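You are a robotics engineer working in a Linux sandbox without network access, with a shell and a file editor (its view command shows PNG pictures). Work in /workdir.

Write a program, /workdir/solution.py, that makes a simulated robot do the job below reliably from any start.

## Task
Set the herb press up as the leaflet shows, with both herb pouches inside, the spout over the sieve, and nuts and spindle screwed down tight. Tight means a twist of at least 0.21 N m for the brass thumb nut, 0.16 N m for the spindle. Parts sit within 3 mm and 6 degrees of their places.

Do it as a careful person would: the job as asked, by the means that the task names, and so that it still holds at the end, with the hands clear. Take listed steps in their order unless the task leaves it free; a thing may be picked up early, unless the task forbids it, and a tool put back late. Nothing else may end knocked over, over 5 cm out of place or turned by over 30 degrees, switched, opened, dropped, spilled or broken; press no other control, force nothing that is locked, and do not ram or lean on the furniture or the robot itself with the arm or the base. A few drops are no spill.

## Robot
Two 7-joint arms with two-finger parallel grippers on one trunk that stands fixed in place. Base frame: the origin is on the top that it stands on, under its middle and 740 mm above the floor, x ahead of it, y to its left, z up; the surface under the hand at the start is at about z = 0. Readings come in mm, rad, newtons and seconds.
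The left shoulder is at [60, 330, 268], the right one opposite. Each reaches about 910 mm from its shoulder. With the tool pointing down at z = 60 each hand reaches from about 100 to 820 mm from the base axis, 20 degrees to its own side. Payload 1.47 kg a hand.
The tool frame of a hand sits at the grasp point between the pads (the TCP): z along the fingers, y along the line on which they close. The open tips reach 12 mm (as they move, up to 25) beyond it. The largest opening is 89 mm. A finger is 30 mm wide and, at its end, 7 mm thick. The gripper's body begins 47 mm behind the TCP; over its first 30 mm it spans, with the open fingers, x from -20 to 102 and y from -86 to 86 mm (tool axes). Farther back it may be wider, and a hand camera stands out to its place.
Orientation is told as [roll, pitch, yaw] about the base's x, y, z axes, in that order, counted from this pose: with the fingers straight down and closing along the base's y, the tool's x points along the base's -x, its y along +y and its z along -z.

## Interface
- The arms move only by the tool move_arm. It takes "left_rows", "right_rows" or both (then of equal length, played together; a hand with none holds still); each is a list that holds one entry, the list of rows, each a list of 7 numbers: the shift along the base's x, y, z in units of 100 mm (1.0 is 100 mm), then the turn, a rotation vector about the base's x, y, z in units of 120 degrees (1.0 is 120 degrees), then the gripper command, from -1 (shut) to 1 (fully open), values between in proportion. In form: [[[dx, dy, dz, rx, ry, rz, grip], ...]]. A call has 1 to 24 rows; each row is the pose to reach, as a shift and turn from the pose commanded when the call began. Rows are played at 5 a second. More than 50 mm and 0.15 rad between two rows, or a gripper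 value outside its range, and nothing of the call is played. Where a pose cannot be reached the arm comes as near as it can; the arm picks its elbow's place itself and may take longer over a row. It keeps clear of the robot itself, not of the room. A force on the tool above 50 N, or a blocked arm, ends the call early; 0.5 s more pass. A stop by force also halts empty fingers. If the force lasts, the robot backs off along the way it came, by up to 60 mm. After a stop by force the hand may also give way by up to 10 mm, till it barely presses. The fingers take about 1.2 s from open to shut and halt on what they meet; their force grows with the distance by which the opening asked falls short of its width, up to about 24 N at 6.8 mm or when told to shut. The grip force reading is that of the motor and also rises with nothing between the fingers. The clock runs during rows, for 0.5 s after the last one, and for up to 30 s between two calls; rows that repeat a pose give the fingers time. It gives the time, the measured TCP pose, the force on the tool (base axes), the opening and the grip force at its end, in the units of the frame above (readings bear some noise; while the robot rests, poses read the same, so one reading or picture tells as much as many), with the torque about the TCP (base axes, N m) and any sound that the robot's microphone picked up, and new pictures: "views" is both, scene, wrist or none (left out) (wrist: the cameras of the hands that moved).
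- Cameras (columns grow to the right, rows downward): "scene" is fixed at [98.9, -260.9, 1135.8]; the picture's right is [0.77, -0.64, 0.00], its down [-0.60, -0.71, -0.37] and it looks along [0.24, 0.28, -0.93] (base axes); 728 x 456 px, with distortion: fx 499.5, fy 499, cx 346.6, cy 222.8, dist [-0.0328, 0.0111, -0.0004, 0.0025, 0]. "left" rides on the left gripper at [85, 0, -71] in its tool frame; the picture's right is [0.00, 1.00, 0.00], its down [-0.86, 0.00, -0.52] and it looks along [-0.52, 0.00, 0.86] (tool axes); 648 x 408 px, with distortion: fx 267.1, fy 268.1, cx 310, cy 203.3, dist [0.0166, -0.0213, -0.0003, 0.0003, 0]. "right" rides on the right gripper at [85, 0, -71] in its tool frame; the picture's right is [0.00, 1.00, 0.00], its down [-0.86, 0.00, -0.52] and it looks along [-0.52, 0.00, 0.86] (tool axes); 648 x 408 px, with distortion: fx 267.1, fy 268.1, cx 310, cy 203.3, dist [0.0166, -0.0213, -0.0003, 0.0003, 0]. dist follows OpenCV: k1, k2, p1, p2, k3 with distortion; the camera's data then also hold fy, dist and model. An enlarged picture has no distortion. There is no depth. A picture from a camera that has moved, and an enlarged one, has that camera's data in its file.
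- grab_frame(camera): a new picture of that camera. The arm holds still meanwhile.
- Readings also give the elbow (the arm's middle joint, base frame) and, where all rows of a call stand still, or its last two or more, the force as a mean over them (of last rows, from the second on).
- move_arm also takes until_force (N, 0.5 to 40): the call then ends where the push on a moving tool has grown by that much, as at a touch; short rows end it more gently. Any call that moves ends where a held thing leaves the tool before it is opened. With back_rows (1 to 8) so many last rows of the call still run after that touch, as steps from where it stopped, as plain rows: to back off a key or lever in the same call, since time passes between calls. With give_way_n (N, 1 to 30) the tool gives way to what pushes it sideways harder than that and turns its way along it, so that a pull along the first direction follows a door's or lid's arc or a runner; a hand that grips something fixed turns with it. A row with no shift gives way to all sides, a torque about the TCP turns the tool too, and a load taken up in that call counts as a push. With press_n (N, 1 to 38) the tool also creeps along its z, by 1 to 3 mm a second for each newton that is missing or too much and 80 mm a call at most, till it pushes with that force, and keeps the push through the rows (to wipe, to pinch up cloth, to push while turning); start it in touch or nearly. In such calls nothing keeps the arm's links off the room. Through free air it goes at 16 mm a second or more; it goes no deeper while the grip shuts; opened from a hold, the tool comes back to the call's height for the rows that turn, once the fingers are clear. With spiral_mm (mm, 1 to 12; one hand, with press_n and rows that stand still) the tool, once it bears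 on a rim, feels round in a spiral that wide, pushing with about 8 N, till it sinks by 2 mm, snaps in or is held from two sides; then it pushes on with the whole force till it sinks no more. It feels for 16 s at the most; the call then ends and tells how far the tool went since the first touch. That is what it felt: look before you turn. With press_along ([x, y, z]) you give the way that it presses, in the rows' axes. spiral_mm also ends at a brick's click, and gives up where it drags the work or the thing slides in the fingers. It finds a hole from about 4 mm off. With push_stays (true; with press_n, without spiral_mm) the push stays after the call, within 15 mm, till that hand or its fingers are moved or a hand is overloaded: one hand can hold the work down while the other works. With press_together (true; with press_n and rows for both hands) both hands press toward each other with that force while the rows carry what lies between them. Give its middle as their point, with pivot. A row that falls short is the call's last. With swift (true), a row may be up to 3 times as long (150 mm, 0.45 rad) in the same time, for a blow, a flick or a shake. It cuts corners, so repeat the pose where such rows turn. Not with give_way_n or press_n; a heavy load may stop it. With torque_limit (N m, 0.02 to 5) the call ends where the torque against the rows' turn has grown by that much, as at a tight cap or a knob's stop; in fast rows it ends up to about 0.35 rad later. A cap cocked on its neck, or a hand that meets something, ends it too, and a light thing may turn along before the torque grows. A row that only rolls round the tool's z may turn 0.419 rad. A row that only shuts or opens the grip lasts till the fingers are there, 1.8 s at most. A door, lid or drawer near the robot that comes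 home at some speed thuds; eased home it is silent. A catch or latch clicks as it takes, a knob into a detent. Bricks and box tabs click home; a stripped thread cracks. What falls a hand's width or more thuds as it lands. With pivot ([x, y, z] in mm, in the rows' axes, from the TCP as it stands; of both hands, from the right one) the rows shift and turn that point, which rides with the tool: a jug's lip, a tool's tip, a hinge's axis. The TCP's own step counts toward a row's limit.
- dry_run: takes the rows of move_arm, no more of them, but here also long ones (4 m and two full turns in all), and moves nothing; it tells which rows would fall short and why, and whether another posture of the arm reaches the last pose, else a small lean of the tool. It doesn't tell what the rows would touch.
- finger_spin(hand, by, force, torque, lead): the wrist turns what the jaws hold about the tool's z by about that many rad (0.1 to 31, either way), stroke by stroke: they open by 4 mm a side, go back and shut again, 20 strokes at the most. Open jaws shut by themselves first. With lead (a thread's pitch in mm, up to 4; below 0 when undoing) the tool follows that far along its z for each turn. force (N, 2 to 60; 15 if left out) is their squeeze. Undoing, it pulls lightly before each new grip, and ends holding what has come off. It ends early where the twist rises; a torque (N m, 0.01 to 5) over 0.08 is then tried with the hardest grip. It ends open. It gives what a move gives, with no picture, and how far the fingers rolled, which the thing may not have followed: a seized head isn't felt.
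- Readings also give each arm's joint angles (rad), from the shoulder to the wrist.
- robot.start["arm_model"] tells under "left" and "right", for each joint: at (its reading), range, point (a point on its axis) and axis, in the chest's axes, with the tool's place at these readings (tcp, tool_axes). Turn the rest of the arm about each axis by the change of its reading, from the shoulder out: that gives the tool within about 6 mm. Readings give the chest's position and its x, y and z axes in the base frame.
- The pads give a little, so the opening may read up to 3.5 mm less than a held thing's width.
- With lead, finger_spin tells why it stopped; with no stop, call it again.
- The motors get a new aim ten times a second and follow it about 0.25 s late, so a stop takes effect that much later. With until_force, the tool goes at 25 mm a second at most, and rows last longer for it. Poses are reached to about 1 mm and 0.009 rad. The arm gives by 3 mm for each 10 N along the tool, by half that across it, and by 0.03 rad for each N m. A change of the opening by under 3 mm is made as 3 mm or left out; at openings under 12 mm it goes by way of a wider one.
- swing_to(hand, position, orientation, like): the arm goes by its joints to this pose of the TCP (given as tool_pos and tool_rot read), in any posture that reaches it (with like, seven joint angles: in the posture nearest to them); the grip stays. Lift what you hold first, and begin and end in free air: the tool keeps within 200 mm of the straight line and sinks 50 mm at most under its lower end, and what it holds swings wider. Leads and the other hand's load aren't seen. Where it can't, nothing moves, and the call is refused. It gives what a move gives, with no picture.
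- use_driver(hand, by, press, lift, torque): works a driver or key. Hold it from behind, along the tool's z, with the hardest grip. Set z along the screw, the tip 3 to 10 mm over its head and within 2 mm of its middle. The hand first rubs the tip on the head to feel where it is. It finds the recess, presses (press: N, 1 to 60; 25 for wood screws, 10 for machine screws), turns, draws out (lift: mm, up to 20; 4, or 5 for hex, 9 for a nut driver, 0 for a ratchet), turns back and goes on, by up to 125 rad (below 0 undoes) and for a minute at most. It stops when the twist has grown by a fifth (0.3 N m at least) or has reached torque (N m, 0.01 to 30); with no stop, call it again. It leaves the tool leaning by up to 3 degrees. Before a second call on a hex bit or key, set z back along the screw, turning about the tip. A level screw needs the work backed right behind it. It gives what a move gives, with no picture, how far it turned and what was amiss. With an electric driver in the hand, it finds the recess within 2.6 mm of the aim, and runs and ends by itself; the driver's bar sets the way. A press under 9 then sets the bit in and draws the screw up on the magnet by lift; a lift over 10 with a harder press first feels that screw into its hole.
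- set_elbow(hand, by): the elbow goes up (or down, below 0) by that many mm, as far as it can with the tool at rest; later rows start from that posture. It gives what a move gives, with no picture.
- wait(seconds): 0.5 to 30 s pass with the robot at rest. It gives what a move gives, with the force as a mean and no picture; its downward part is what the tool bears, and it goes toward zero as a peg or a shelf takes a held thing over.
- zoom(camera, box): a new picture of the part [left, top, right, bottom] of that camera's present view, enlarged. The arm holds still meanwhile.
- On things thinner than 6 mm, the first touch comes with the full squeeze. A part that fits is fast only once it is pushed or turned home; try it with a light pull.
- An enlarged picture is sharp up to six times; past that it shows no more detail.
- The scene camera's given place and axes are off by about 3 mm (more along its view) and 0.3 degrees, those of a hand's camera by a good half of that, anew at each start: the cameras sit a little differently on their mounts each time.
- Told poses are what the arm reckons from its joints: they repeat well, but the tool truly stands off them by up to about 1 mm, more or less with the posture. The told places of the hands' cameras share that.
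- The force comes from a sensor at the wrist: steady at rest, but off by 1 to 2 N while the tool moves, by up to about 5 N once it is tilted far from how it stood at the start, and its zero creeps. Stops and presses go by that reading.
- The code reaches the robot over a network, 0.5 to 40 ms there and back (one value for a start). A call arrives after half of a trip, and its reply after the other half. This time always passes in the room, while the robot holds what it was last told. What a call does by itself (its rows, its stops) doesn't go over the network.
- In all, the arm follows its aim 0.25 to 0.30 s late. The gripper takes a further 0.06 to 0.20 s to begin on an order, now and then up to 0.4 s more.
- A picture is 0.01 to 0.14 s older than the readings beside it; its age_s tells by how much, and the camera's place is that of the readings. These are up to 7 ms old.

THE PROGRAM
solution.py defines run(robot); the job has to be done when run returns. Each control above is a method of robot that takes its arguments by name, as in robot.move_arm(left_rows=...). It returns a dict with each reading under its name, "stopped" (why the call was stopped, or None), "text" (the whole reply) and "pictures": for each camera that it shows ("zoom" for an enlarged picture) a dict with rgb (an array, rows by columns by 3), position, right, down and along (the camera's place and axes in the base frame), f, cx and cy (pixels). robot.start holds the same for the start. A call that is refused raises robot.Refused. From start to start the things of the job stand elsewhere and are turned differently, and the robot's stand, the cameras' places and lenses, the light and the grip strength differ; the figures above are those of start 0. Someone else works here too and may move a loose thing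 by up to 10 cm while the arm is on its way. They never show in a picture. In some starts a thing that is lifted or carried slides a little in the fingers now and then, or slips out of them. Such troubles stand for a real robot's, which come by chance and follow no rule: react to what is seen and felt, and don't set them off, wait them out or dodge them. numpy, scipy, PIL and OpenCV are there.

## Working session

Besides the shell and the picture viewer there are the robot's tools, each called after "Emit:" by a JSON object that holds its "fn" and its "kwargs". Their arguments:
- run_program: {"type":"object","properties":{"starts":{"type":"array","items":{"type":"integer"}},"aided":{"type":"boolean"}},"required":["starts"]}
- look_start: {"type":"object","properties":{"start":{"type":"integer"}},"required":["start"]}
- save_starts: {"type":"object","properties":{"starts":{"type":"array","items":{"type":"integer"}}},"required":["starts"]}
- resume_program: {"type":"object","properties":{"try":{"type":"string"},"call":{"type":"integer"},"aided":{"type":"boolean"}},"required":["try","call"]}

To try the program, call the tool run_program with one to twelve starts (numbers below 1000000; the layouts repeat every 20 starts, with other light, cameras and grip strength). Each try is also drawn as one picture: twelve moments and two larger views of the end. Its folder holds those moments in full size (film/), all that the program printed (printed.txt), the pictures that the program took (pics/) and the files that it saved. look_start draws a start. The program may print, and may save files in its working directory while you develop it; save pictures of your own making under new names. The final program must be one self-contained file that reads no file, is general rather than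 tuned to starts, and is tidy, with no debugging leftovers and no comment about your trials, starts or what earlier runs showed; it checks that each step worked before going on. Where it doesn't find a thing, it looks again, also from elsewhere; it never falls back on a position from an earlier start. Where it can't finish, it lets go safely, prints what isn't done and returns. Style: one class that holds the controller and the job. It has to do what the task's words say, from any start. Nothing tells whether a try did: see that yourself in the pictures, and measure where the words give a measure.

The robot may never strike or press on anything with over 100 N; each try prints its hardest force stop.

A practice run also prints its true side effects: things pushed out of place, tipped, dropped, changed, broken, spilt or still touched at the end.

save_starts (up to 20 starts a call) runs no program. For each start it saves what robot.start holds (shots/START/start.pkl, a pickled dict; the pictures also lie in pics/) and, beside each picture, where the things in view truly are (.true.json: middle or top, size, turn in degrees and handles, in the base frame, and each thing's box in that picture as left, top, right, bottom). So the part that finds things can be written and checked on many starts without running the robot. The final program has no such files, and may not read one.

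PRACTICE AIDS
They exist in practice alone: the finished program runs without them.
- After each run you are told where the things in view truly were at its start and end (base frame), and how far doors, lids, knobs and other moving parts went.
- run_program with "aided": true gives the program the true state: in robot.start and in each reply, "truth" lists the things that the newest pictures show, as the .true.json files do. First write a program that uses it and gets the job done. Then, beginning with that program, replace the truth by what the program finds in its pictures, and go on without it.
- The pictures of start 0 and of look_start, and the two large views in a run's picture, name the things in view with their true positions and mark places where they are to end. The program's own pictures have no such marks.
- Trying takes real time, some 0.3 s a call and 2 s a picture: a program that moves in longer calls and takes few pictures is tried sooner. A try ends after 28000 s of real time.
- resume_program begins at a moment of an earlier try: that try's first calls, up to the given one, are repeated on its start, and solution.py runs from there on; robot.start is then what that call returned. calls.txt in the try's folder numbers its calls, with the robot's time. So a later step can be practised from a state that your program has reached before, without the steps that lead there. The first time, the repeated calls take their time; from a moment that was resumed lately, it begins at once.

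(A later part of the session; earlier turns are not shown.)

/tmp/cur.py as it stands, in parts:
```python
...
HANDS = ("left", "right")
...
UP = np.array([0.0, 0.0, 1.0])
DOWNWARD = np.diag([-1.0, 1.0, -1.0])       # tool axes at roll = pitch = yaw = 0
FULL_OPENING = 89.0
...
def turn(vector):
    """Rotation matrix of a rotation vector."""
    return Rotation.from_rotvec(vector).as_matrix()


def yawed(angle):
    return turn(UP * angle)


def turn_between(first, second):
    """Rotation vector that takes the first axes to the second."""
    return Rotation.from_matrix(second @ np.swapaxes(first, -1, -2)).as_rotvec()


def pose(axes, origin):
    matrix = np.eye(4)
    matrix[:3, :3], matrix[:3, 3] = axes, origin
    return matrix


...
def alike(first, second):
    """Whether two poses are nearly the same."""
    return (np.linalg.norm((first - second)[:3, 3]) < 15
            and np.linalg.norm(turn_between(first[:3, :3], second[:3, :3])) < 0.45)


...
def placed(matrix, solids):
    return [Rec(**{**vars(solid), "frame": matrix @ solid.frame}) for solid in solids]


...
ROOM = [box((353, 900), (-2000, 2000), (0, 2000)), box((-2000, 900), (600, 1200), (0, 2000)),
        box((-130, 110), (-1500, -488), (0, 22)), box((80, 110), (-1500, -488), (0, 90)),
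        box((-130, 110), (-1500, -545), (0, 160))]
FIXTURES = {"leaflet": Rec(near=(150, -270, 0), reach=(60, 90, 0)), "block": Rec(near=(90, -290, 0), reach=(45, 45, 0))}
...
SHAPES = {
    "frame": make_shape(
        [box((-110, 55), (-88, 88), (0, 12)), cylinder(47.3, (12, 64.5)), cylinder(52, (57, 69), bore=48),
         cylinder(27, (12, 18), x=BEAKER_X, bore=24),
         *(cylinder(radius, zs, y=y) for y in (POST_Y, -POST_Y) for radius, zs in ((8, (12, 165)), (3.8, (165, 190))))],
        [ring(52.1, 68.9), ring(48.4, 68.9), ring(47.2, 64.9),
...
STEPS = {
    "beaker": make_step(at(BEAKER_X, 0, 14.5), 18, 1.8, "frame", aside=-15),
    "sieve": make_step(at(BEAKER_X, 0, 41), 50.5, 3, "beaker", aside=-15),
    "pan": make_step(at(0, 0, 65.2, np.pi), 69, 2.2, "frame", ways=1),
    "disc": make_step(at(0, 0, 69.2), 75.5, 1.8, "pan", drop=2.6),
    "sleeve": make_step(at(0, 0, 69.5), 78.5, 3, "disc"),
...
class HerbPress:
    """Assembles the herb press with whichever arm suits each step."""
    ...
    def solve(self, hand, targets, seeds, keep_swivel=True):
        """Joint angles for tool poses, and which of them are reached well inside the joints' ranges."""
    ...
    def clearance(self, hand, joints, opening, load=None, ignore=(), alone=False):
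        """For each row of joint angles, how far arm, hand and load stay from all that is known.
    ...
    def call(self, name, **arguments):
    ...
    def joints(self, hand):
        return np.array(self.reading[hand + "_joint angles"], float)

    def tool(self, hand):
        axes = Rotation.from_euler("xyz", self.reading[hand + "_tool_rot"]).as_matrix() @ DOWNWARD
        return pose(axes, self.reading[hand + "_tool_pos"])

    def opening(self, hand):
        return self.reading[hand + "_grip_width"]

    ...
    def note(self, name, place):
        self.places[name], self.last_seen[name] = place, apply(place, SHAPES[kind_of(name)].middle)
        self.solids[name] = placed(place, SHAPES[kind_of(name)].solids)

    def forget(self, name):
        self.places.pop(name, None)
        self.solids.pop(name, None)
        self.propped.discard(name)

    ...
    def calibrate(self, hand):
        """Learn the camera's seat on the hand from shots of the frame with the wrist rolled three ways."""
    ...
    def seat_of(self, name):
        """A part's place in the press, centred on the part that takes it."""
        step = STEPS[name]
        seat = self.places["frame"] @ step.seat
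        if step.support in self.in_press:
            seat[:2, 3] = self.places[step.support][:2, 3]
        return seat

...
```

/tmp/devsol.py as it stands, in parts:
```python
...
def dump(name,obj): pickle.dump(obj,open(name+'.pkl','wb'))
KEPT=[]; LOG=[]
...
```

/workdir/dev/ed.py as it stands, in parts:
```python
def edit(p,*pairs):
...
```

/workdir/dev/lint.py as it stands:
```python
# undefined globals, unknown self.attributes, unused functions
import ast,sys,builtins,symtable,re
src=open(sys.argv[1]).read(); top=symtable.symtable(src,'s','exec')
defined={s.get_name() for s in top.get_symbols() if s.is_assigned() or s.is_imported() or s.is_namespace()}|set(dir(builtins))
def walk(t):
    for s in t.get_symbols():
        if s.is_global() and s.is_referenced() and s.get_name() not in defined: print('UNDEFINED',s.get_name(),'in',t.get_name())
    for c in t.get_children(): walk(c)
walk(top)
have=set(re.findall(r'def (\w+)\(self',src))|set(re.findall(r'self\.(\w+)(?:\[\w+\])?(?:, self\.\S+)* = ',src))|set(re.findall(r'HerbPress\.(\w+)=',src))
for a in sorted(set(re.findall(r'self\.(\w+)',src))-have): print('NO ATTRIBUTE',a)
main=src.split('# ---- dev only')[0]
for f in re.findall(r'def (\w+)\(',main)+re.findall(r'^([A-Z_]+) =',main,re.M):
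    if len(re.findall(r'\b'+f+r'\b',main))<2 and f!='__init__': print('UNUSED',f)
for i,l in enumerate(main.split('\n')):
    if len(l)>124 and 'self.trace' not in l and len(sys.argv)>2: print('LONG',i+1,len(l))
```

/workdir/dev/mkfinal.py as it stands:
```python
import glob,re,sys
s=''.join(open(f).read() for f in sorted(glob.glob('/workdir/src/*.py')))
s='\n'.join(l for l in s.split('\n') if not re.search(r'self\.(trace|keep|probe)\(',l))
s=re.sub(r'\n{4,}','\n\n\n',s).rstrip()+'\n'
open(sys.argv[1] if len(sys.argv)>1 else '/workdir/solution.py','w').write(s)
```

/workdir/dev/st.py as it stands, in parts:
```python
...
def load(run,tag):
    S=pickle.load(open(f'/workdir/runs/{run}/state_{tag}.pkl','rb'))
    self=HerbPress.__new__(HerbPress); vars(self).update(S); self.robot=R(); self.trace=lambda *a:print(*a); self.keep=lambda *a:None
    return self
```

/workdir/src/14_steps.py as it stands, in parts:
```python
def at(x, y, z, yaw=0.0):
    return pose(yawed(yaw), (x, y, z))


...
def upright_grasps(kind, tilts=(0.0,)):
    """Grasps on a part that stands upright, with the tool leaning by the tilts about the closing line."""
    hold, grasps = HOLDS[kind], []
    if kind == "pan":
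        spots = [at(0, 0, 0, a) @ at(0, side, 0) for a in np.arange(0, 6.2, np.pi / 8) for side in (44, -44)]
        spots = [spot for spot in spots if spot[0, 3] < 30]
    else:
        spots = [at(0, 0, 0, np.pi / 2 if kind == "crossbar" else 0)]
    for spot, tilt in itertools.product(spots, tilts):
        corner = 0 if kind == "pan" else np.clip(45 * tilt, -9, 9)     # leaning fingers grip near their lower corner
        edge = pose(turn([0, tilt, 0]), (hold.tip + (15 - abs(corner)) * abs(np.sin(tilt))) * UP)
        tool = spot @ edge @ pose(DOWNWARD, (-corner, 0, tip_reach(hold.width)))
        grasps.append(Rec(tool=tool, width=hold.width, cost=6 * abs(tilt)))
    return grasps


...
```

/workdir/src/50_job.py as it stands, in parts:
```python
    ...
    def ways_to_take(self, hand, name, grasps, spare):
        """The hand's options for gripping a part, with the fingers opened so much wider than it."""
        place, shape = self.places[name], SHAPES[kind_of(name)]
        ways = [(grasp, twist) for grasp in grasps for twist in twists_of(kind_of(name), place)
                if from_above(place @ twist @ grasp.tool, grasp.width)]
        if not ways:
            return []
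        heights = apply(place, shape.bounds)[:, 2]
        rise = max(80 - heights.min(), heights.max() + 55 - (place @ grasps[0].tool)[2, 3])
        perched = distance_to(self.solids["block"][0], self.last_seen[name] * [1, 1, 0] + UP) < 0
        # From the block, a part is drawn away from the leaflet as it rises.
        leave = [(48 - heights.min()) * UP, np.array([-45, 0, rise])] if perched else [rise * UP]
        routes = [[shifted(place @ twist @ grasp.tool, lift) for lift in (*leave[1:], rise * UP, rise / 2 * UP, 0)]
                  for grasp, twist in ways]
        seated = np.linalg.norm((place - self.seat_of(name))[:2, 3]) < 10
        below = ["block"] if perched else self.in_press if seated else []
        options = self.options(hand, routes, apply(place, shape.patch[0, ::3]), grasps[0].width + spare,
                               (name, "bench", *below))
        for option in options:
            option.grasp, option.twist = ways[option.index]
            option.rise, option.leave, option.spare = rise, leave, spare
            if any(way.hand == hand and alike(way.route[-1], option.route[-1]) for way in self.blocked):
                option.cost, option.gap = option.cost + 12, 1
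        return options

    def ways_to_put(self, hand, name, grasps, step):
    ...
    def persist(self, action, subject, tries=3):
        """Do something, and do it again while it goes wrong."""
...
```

```bash
cd /workdir; python - <<'E'
import re,glob,numpy as np
Q=[]
for f in glob.glob('runs/*/log.txt'):
    L=open(f).read().split('\n')
    for i,l in enumerate(L):
        m=re.match(r'(\d+) take (.*?) (left|right) (-?\d+) (-?\d+) \S+ \[(.*?)\]',l)
        if m:
            q=np.array(m[6].split(),float); nxt=next((x for x in L[i+1:i+12] if ' grip ' in x or 'ERROR' in x),'')
            Q.append((q[3],f[5:17],m[2],m[4],nxt[:70],q))
Q.sort(key=lambda x:-x[0])
for x in Q[:22]: print(*x)
import pickle; print(pickle.load(open('shots/115/start.pkl','rb'))['arm_model']['right']['range'])
E
python - <<'E'
exec(open('/workdir/dev/ed.py').read())
edit('src/14_steps.py',
("""    else:
        spots = [at(0, 0, 0, np.pi / 2 if kind == "crossbar" else 0)]
""","""    elif kind == "crossbar":        # in a tight spot it may also be taken nearer to one end
        spots = [at(0, y, 0, np.pi / 2) for y in ((0, 45, -45) if any(tilts) else (0,))]
    else:
        spots = [np.eye(4)]
"""),
("""        grasps.append(Rec(tool=tool, width=hold.width, cost=6 * abs(tilt)))
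""","""        grasps.append(Rec(tool=tool, width=hold.width, cost=6 * abs(tilt) + 3 * (kind != "pan" and spot[1, 3] != 0)))
"""))
E
timeout 280 python dev/col1.py crossbar "(-21,40)" "(85,100,120,136,160,190)" "(0,45,90)"
```

```text
3.03 019_start5/l crossbar 45 533    grip 28.1 28.2 [ 0.7 -0.5  0.1] [-0.12 -0.15  0.13] [ 0.93 -1.24 -0.9   3.03 -0.87  1.31  0.74]
3.03 036_start86/ spindle 12 1291    grip 51.9 27.0 [-1.  -0.5 -0.4] [ 0.74 -0.52  0.    3.03 -1.49  0.47  2.07]
3.02 019_start13/ spindle 19 849    grip 52.0 27.5 [ 0.4 -0.5  0.4] [-0.31  0.38  0.66] [ 0.53 -0.57 -0.45  3.02  0.87  0.62 -2.03]
3.01 027_start75/ beaker 5 137    grip 44.1 27.4 [0.2 0.2 0.4] [ 2.63 -1.07 -0.9   3.01 -1.28  1.71 -0.64]
3.0 036_start93/ crossbar 19 876    grip 28.0 27.5 [-0.3  0.2  0.4] [ 1.15 -0.71 -0.45  3.   -0.75  1.46  2.73]
3.0 034_start78/ crossbar 49 839    grip 28.1 27.9 [0.1 0.1 0. ] [ 1.2  -1.14 -0.9   3.   -0.85  1.23  0.72]
3.0 034_start78/ spindle 38 1401    grip 52.1 28.2 [-0.8  0.  -1.7] [ 1.28 -0.61 -0.45  3.   -1.12  1.21  2.42]
3.0 026_start54/ sleeve 5 1284 ERROR sleeve it is no longer where it was [ 1.27 -1.   -0.9   3.   -1.16  0.62 -2.55]
3.0 020_start38/ crossbar 36 410    grip 28.1 21.8 [ 1.3 -0.3 -0.2] [ 1.2  -1.14 -0.9   3.   -0.86  1.23 -2.43]
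3.0 027_start68/ beaker 12 158    grip 44.1 26.9 [ 0.4 -0.4  0. ] [ 2.7  -1.11 -0.9   3.   -1.2   1.8  -0.52]
2.99 036_start93/ crossbar 34 835    grip 28.0 28.2 [0.6 0.1 0.4] [ 1.09 -1.12 -0.9   2.99 -0.85  1.21  0.91]
2.99 027_start73/ crossbar 35 703    grip 28.0 27.7 [-0.3  0.6  0.3] [ 1.09 -1.12 -0.9   2.99 -0.85  1.22 -2.24]
2.99 019_start10/ plunger 47 400    grip 22.0 27.8 [0.  0.  0.2] [-0.19 -0.02  0.48] [ 1.41 -1.37 -0.9   2.99 -0.88  1.46 -0.11]
2.99 019_start13/ crossbar 35 481    grip 28.1 27.6 [0.  0.1 0.4] [0.44 0.15 0.65] [ 1.09 -1.13 -0.9   2.99 -0.85  1.22 -2.24]
2.99 026_start53/ crossbar 35 604    grip 28.0 28.1 [-0.1 -0.3  0.5] [ 1.1  -1.12 -0.9   2.99 -0.85  1.22  0.92]
2.98 026_start58/ crossbar 41 526    grip 28.0 28.3 [-0.3  0.   0. ] [ 1.21 -1.1  -0.9   2.98 -0.85  1.2  -2.43]
2.97 024_start50/ plunger 57 414    grip 22.1 23.8 [0.  0.  0.5] [ 1.48 -1.27 -0.9   2.97 -0.86  1.38 -0.06]
2.97 034_start81/ sieve 51 154    grip 45.6 27.0 [-0.8  0.4  0.3] [ 0.3  -0.75 -0.45  2.97 -0.39  0.91  1.95]
2.96 020_start35/ crossbar 31 453    grip 28.1 27.8 [ 0.   0.1 -0.2] [-0.96 -0.62  0.    2.96  0.45  1.15  0.71]
2.96 026_start61/ sieve 46 302    grip 46.3 19.9 [-0.1  0.1  0.7] [ 0.32 -0.73 -0.45  2.96 -0.38  0.89  1.26]
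2.96 036_start94/ spindle 13 640    grip 52.5 27.3 [1.2 0.4 0.4] [-0.59  0.03  0.    2.96 -0.4  -0.65  0.08]
2.96 026_start55/ crossbar 32 472    grip 28.1 27.9 [ 0.2 -0.6  0.3] [-0.95 -0.62  0.    2.96  0.45  1.15 -2.43]
[[-3.05433, 3.05433], [-2.02458, 2.05949], [-3.05433, 3.05433], [-0.05236, 3.15905], [-3.05433, 3.05433], [-1.65806, 3.10669], [-3.05433, 3.05433]]
frame [396.66 -60.9    0.  ]
[  60.1 -329.9    0. ]
-21 85     NONE      |       -       |       -       1
-21 100 r g  7 t0.7 q3.02 R o54 |       -       |       -       2
-21 120 r g 20 t0.7 q2.99 R o54 | r g 25 t0.5 q2.93 R o-49 |       -       5
-21 136 r g 33 t0.7 q2.96 R o54 | r g 28 t0.5 q3.03 R o-4 |       -       5
-21 160 r g 21 t0.7 q3.02 R o9 | r g 31 t0.5 q2.95 R o-4 | r g 31 t0.5 q2.88 R o-4 9
-21 190 r g 31 t0.5 q2.98 R o-4 | r g 41 t0.5 q2.86 R o4 | r g 40 t0.3 q2.93 R o-1 10
40 85     NONE      |       -       |       -       1
40 100 r g  7 t0.7 q3.02 R o54 |       -       |       -       3
40 120 r g 20 t0.7 q2.99 R o54 | r g 41 t0.5 q2.94 R o49 |       -       7
40 136 r g 33 t0.7 q2.96 R o54 | r g 27 t0.5 q3.01 R o4 |       -       7
40 160 r g 21 t0.7 q3.02 R o9 | r g 41 t0.5 q2.96 R o4 | r g 19 t0.5 q2.88 R o-4 15
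40 190 r g 35 t0.7 q2.94 R o9 | r g 31 t0.5 q2.86 R o-4 | r g 34 t0.3 q2.97 R o1 14
```

```bash
cd /workdir; python - <<'E'
exec(open('/workdir/dev/ed.py').read())
edit('src/50_job.py',
("""            if any(way.hand == hand and alike(way.route[-1], option.route[-1]) for way in self.blocked):
                option.cost, option.gap = option.cost + 12, 1
        return options
""","""            option.fails = sum(way.hand == hand and alike(way.route[-1], option.route[-1]) for way in self.blocked)
            if option.fails:
                option.cost, option.gap = option.cost + 12, 1
        return [option for option in options if option.fails < 2]
"""))
E
cat > dev/t_col.py <<'E'
def boot(robot,start,frame):
    S=pickle.load(open(f'/workdir/shots/{start}/start.pkl','rb'))
    self=HerbPress(Rec(start=S)); self.robot=robot; self.reading=robot.start; self.call('wait',seconds=0.5)
    self.aim={h:self.tool(h) for h in HANDS}; self.grip={h:float(np.clip(2*self.opening(h)/FULL_OPENING-1,-1,1)) for h in HANDS}
    self.note('frame',at(*frame,0)); self.solids['room']=placed(self.places['frame'],ROOM)
    for k,f in FIXTURES.items(): self.note(k,self.places['frame']@at(*f.near))
    return self
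def run(robot):
    self=boot(robot,115,(346,-110)); h='right'
    col=self.chains[h].points[0]*[1,1,0]; T=self.tool(h); out=yawed(np.radians(-21))[:,0]; tan=yawed(np.radians(69))[:,0]
    for r,tilt,z in [(136,(0,.7),27),(142,(0,.7),27),(146,(0,.7),27),(150,(0,.7),27),(160,(0,.5),27),(170,(0,.5),27),(180,(0,.5),27),(190,(0,.3),27),(200,(0,.3),27),(205,(0,0),27),(215,(0,0),27),(225,(0,0),27),(205,(0,0),100),(215,(0,0),100),(110,(.4,0),30),(120,(.4,0),30),(130,(.4,0),30),(90,(.6,0),30),(100,(.6,0),30)]:
        R=turn(tan*tilt[0])@turn(-out*tilt[1])@yawed(1.178)@DOWNWARD; G=pose(R,col+r*out+z*UP)
        d,s=(G-T)[:3,3],turn_between(T[:3,:3],R)
        rows=[[*(np.array([d[0]*min(1,k/4)+30*out[0]*(k<8)*min(1,k/2),d[1]*min(1,k/4)+30*out[1]*(k<8)*min(1,k/2),d[2]*k/8])/100).tolist(),*(s*min(1,k/8)/2.094).tolist(),self.grip[h]] for k in range(1,9)]
        txt=robot.dry_run(right_rows=[rows])['text']; j=self.solve(h,G[None],self.joints(h)[None])[0]
        self.trace(r,tilt,z,j[0],self.clearance(h,j,36,None,('bench',),True).round(),txt[:110])
    for n in list(STEPS)[:8]: self.note(n,self.seat_of(n)); self.in_press.append(n)
    self.note('nut 1',at(436,-295,30)); self.note('nut 2',at(436,-345,30)); self.note('crossbar',at(187,-379,0,np.radians(-22)))
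    self.note('spindle',at(358,-293,0,np.radians(137))@SHAPES['spindle'].rests[0])
    self.calibrate(h); self.last_seen['crossbar']=np.array([187,-379,8.]); self.forget('crossbar')
    self.persist(self.install,'crossbar',tries=8); print('installed'); dump('kept',KEPT)
E
./build.sh t_col
```

```text
(no output)
```

Emit:
{"fn": "resume_program", "kwargs": {"try": "037_start115", "call": 311, "aided": true}}

```text
start 115: the program ran to its end; ended at 595 s after 93 calls; force stops 0; side effects: none; picture: runs/040_start115/film.png
truly, at the start (base frame, mm): white beaker middle [380.0, 74.0, 18.0], turned 63.0 degrees; red sieve middle [577.0, -64.0, 11.0], turned 178.0 degrees; drip pan middle [482.0, 247.0, 12.0], turned 75.0 degrees; drain disc middle [248.0, 286.0, 5.0], turned 83.0 degrees; perforated sleeve middle [502.0, -55.0, 31.0], turned -99.0 degrees; herb pouch middle [449.0, 128.0, 10.0], turned -88.0 degrees; herb pouch middle [275.0, 63.0, 10.0], turned 95.0 degrees; white plunger middle [172.0, -178.0, 18.0], turned -76.0 degrees; green crossbar middle [233.0, -422.0, 8.0], turned 70.0 degrees; brass thumb nut middle [436.0, -295.0, 38.0], turned 90.0 degrees; brass thumb nut middle [436.0, -345.0, 38.0], turned 90.0 degrees; spindle middle [358.0, -293.0, 23.0], turned 137.0 degrees; press frame middle [319.0, -110.0, 95.0], turned -90.0 degrees; press leaflet middle [599.0, -378.0, 133.0], turned -90.0 degrees
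truly, at the end (base frame, mm): white beaker middle [267.0, -110.0, 33.0], turned -177.0 degrees; red sieve middle [268.0, -110.0, 52.0], turned 178.0 degrees; drip pan middle [330.0, -110.0, 78.0], turned -90.0 degrees; perforated sleeve middle [346.0, -110.0, 101.0], turned -119.0 degrees; white plunger middle [346.0, -111.0, 137.0], turned 164.0 degrees; green crossbar middle [346.0, -109.0, 173.0], turned 90.0 degrees; brass thumb nut middle [436.0, -295.0, 38.0], turned 90.0 degrees; brass thumb nut middle [436.0, -345.0, 38.0], turned 90.0 degrees; spindle middle [358.0, -293.0, 23.0], turned 137.0 degrees; press frame middle [319.0, -110.0, 95.0], turned -90.0 degrees; press leaflet middle [599.0, -378.0, 133.0], turned -90.0 degrees
installed
```

```bash
cd /workdir; cut -c1-230 runs/040_start115/log.txt
```

```text
478 136 (0, 0.7) 27 [ 0.37 -0.26 -0.    3.09 -0.64  0.94  2.88] [-2.] right hand would fall short: row 8 (row 8: the arm would meet the robot's body; short by 13.0 mm and 0.0 rad; 
478 142 (0, 0.7) 27 [ 0.35 -0.25 -0.    3.08 -0.66  0.93  2.87] [3.] right hand would fall short: row 8 (row 8: the arm would meet the robot's body; short by 7.0 mm and 0.0 rad; n
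478 146 (0, 0.7) 27 [ 0.33 -0.23 -0.    3.07 -0.67  0.92  2.87] [7.] every row is in reach
478 150 (0, 0.7) 27 [ 0.32 -0.22 -0.    3.06 -0.68  0.92  2.87] [10.] every row is in reach
478 160 (0, 0.5) 27 [ 0.11 -0.43 -0.   -3.13 -0.66  0.78  2.62] [13.] every row is in reach
478 170 (0, 0.5) 27 [ 0.07 -0.39 -0.    3.12 -0.68  0.76  2.62] [21.] every row is in reach
478 180 (0, 0.5) 27 [ 0.05 -0.34 -0.    3.09 -0.71  0.74  2.62] [30.] every row is in reach
478 190 (0, 0.3) 27 [-0.17 -0.45 -0.   -3.13 -0.57  0.57  2.29] [12.] every row is in reach
478 200 (0, 0.3) 27 [-0.18 -0.4  -0.    3.12 -0.59  0.56  2.3 ] [22.] every row is in reach
478 205 (0, 0) 27 [-0.36 -0.46 -0.   -3.11 -0.    0.43  1.6 ] [6.] every row is in reach
478 215 (0, 0) 27 [-0.36 -0.41 -0.   -3.14 -0.    0.41  1.6 ] [16.] every row is in reach
478 225 (0, 0) 27 [-0.36 -0.36 -0.    3.11 -0.    0.39  1.6 ] [26.] every row is in reach
478 205 (0, 0) 100 [-0.36 -0.86 -0.    3.1  -0.    0.9   1.6 ] [28.] every row is in reach
478 215 (0, 0) 100 [-0.36 -0.79 -0.    3.07 -0.    0.86  1.6 ] [37.] every row is in reach
478 110 (0.4, 0) 30 [-0.36 -0.51 -0.   -3.14 -0.    0.9   1.6 ] [-4.] right hand would fall short: row 8 (row 8: the arm would meet the robot's body; short by 13.0 mm and 0.035 rad
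478 120 (0.4, 0) 30 [-0.36 -0.46 -0.    3.11 -0.    0.88  1.6 ] [5.] right hand would fall short: row 8 (row 8: the arm would meet the robot's body; short by 4.0 mm and 0.017 rad;
478 130 (0.4, 0) 30 [-0.36 -0.41 -0.    3.08 -0.    0.87  1.6 ] [15.] every row is in reach
478 90 (0.6, 0) 30 [-0.36 -0.3  -0.    3.05 -0.    0.99  1.6 ] [-16.] right hand would fall short: row 4, 8 (row 4: the arm would meet the robot's body; short by 4.0 mm and 0.035 r
478 100 (0.6, 0) 30 [-0.36 -0.26 -0.    3.01 -0.    0.99  1.6 ] [-6.] right hand would fall short: row 8 (row 8: the arm would meet the robot's body; short by 21.0 mm and 0.07 rad;
482   [shot 0 ]
486   [shot 1 ]
490   [shot 2 ]
490 calibrated right [ 346.59 -110.49    0.01] [ 0.01 -0.02 -0.15] [0.82 0.73 0.71]
490 mount [ 0.8  -0.34  1.17] [0.1  0.16 0.14]
497   [shot 3 ]
500   [shot 4 ]
508   [shot 5 ]
508    propped [(array([ 187., -379.,    8.]), 0, 0.87, False), (array([ 187., -379.,    8.]), 0, 0.86, False), (array([ 186., -379.,    8.]), 0, 0.86, False)]
508 found crossbar [ 187.02 -379.08    7.72] 0 0.87
508   [shot 6 ]
508    collar [714, 0] [ 0. -0.  1.]
508 take crossbar right 30 35 None [-0.95 -0.56 -0.45  2.94  0.2   1.29 -2.56] [ 0.49  0.59  0.45  1.71  0.3   1.35 -2.35]
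519   [shot 7 ]
519    seen [ 186.93 -378.28   -0.49] [-0.09  0.79 -0.2 ] 0.0 0.81
524   [shot 8 ]
524    seen [ 186.76 -378.5    -1.58] [-0.17 -0.22 -1.09] 0.0 0.86
526    grip 28.2 27.7 [-0.5 -1.1  0.7]
527    lifted 28.2 28.2 [ 0.3 -0.7 -1.8]
541   [shot 9 ]
541    load [ 0.36 -0.17 -0.13] [ 0.06 -0.03 -0.1 ] 0.86
543   call move_arm stopped in row 24 (right hand): the force on the tool changed by as much as was asked; the commanded pose now lies on the row's line, as far along as the tool g
549    down [0. 0. 0.] [ 0.25 -0.38 -1.93] [-1.  -0.6  0.7] 28.2
553    let go 39.7 [-0.7 -0.2  0.2]
553 take crossbar right 47 48 frame [ 1.2   0.16  0.    2.22  0.    0.76 -1.95] [ 0.58 -0.25  0.    2.26 -0.    1.13 -0.98]
561   [shot 10 ]
561    seen [230.65 104.37  -1.45] [ 0.41  0.   -0.06] 0.003 0.85
566   [shot 11 ]
566    seen [230.46 104.36  -1.27] [-0.19 -0.02  0.18] 0.003 0.83
568    grip 28.2 27.9 [-0.9  0.   0.2]
569    lifted 28.2 27.7 [-1.   0.6 -1.2]
575   [shot 12 ]
575    load [-0.98 -0.27  0.25] [-0.03 -0.15  0.23] 0.78
575    frame [-0.09  0.62  0.25] 0.75
578   call move_arm stopped in row 7 (right hand): the force on the tool changed by as much as was asked; the commanded pose now lies on the row's line, as far along as the tool go
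580    down [0. 0. 0.] [ 0.01 -0.06 22.51] [-0.9  0.3 -1.5] 28.2
582   call move_arm stopped in row 7 (right hand): the force on the tool changed by as much as was asked; the commanded pose now lies on the row's line, as far along as the tool go
584    down [1. 0. 0.] [ 1.51  0.14 23.11] [-0.9  0.1 -1.5] 28.2
591    down [-1. -0.  0.] [-1.29 -0.46 -1.89] [-1.2  0.4  0.5] 28.2
591   call move_arm stopped in row 4 (right hand): the force on the tool changed by as much as was asked; the commanded pose now lies on the row's line, as far along as the tool go
595    let go 38.7 [-1.2  0.6  0.6]
595   [shot 13 ]
595    frame [-0.17 -0.35  0.03] 0.74
595    seated crossbar [-0.53  1.86  0.06] [ 0.71 -0.04  0.33] [0.79 0.66 0.7  1.  ]
```

```bash
cd /workdir; ls runs/036_start87/state_* | tr '\n' ' '; (for n in pan disc "pouch 1"; do echo "== $n"; timeout 170 python dev/col1.py "$n" "(0,90)" "(115,135,160)" "(0,120)"; done > /tmp/c1.txt) & (for n in sleeve plunger beaker; do echo "== $n"; timeout 170 python dev/col1.py "$n" "(0,90,-90)" "(100,115,135)" "(0,)"; done > /tmp/c2.txt); wait; cat /tmp/c1.txt /tmp/c2.txt | grep -v "^frame\|^\["
```

```text
runs/036_start87/state_beaker.pkl runs/036_start87/state_crossbar.pkl runs/036_start87/state_disc.pkl runs/036_start87/state_nut 1.pkl runs/036_start87/state_nut 2.pkl runs/036_start87/state_pan.pkl runs/036_start87/state_plunger.pkl runs/036_start87/state_pouch 1.pkl runs/036_start87/state_pouch 2.pkl runs/036_start87/state_sieve.pkl runs/036_start87/state_sleeve.pkl runs/036_start87/state_spindle.pkl == pan
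0 115 r g 40 t0.5 q2.92 R o-36 | r g 40 t0.5 q2.92 R o-12 65
0 135 r g 40 t0.5 q2.91 R o36 | r g 40 t0.5 q2.92 R o6 58
== disc
0 115 r g 28 t0.5 q2.99 R o0 | r g 28 t0.5 q2.99 R o0 3
0 135 r g 31 t0.5 q2.94 R o0 | r g 31 t0.5 q2.94 R o0 5
0 160 r g 31 t0.5 q2.90 R o0 | r g 31 t0.5 q2.90 R o0 5
90 115 r g 28 t0.5 q2.99 R o0 | r g 28 t0.5 q2.99 R o0 3
90 135 r g 27 t0.5 q2.98 R o0 | r g 27 t0.5 q2.98 R o0 5
90 160 r g 31 t0.5 q2.94 R o0 | r g 31 t0.5 q2.93 R o0 5
== pouch 1
0 115 r g 27 t0.5 q2.99 R o0 | r g 27 t0.5 q2.99 R o0 3
0 135 r g 36 t0.5 q2.93 R o0 | r g 36 t0.5 q2.93 R o0 5
0 160 r g 36 t0.5 q2.88 R o0 | r g 36 t0.5 q2.90 R o0 4
90 115 r g 27 t0.5 q2.99 R o0 | r g 27 t0.5 q2.99 R o0 3
90 135 r g 27 t0.5 q2.98 R o0 | r g 27 t0.5 q2.96 R o0 5
90 160 r g 36 t0.5 q2.94 R o0 | r g 36 t0.5 q2.93 R o0 5
== sleeve
0 100 r g 23 t0.7 q2.90 R o0 2
0 115 r g 37 t0.7 q2.85 R o0 2
0 135 r g 50 t0.5 q2.91 R o0 2
90 100 r g 23 t0.7 q2.90 R o0 2
90 115 r g 24 t0.7 q2.87 R o0 2
90 135 r g 29 t0.7 q2.85 R o0 3
-90 100 r g 23 t0.7 q2.90 R o0 2
-90 115 r g 37 t0.7 q2.85 R o0 2
-90 135 r g 50 t0.5 q2.91 R o0 2
== plunger
0 100 r g 12 t0.7 q2.90 R o0 2
0 115 r g 22 t0.7 q2.85 R o0 2
0 135 r g 36 t0.5 q2.92 R o0 3
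90 100 r g 12 t0.7 q2.90 R o0 2
90 115 r g 19 t0.7 q2.86 R o0 2
90 135 r g 26 t0.5 q2.97 R o0 2
-90 100 r g 12 t0.7 q2.90 R o0 1
-90 115 r g 22 t0.7 q2.85 R o0 2
-90 135 r g 36 t0.5 q2.92 R o0 1
== beaker
0 100 r g 16 t0.7 q2.90 R o0 2
0 115 r g 27 t0.5 q2.98 R o0 1
0 135 r g 45 t0.5 q2.93 R o0 2
90 100 r g 16 t0.7 q2.90 R o0 2
90 115 r g 27 t0.5 q2.98 R o0 2
90 135 r g 27 t0.5 q2.98 R o0 2
-90 100 r g 16 t0.7 q2.90 R o0 1
-90 115 r g 27 t0.5 q2.98 R o0 1
-90 135 r g 45 t0.5 q2.93 R o0 1
```

```bash
cd /workdir; python dev/mkfinal.py; python dev/lint.py solution.py long; awk 'length($0)>120' solution.py; grep -n "trace\|probe\|keep(\|truth\|open(" solution.py; python -c "import solution; print('ok')"; cp solution.py /tmp/final_041.py; diff /tmp/final_037.py solution.py
```

```text
ok
731a732,733
>     elif kind == "crossbar":        # in a tight spot it may also be taken nearer to one end
>         spots = [at(0, y, 0, np.pi / 2) for y in ((0, 45, -45) if any(tilts) else (0,))]
733c735
<         spots = [at(0, 0, 0, np.pi / 2 if kind == "crossbar" else 0)]
---
>         spots = [np.eye(4)]
738c740
<         grasps.append(Rec(tool=tool, width=hold.width, cost=6 * abs(tilt)))
---
>         grasps.append(Rec(tool=tool, width=hold.width, cost=6 * abs(tilt) + 3 * (kind != "pan" and spot[1, 3] != 0)))
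1592c1594,1595
<             if any(way.hand == hand and alike(way.route[-1], option.route[-1]) for way in self.blocked):
---
>             option.fails = sum(way.hand == hand and alike(way.route[-1], option.route[-1]) for way in self.blocked)
>             if option.fails:
1594c1597
<         return options
---
>         return [option for option in options if option.fails < 2]
```

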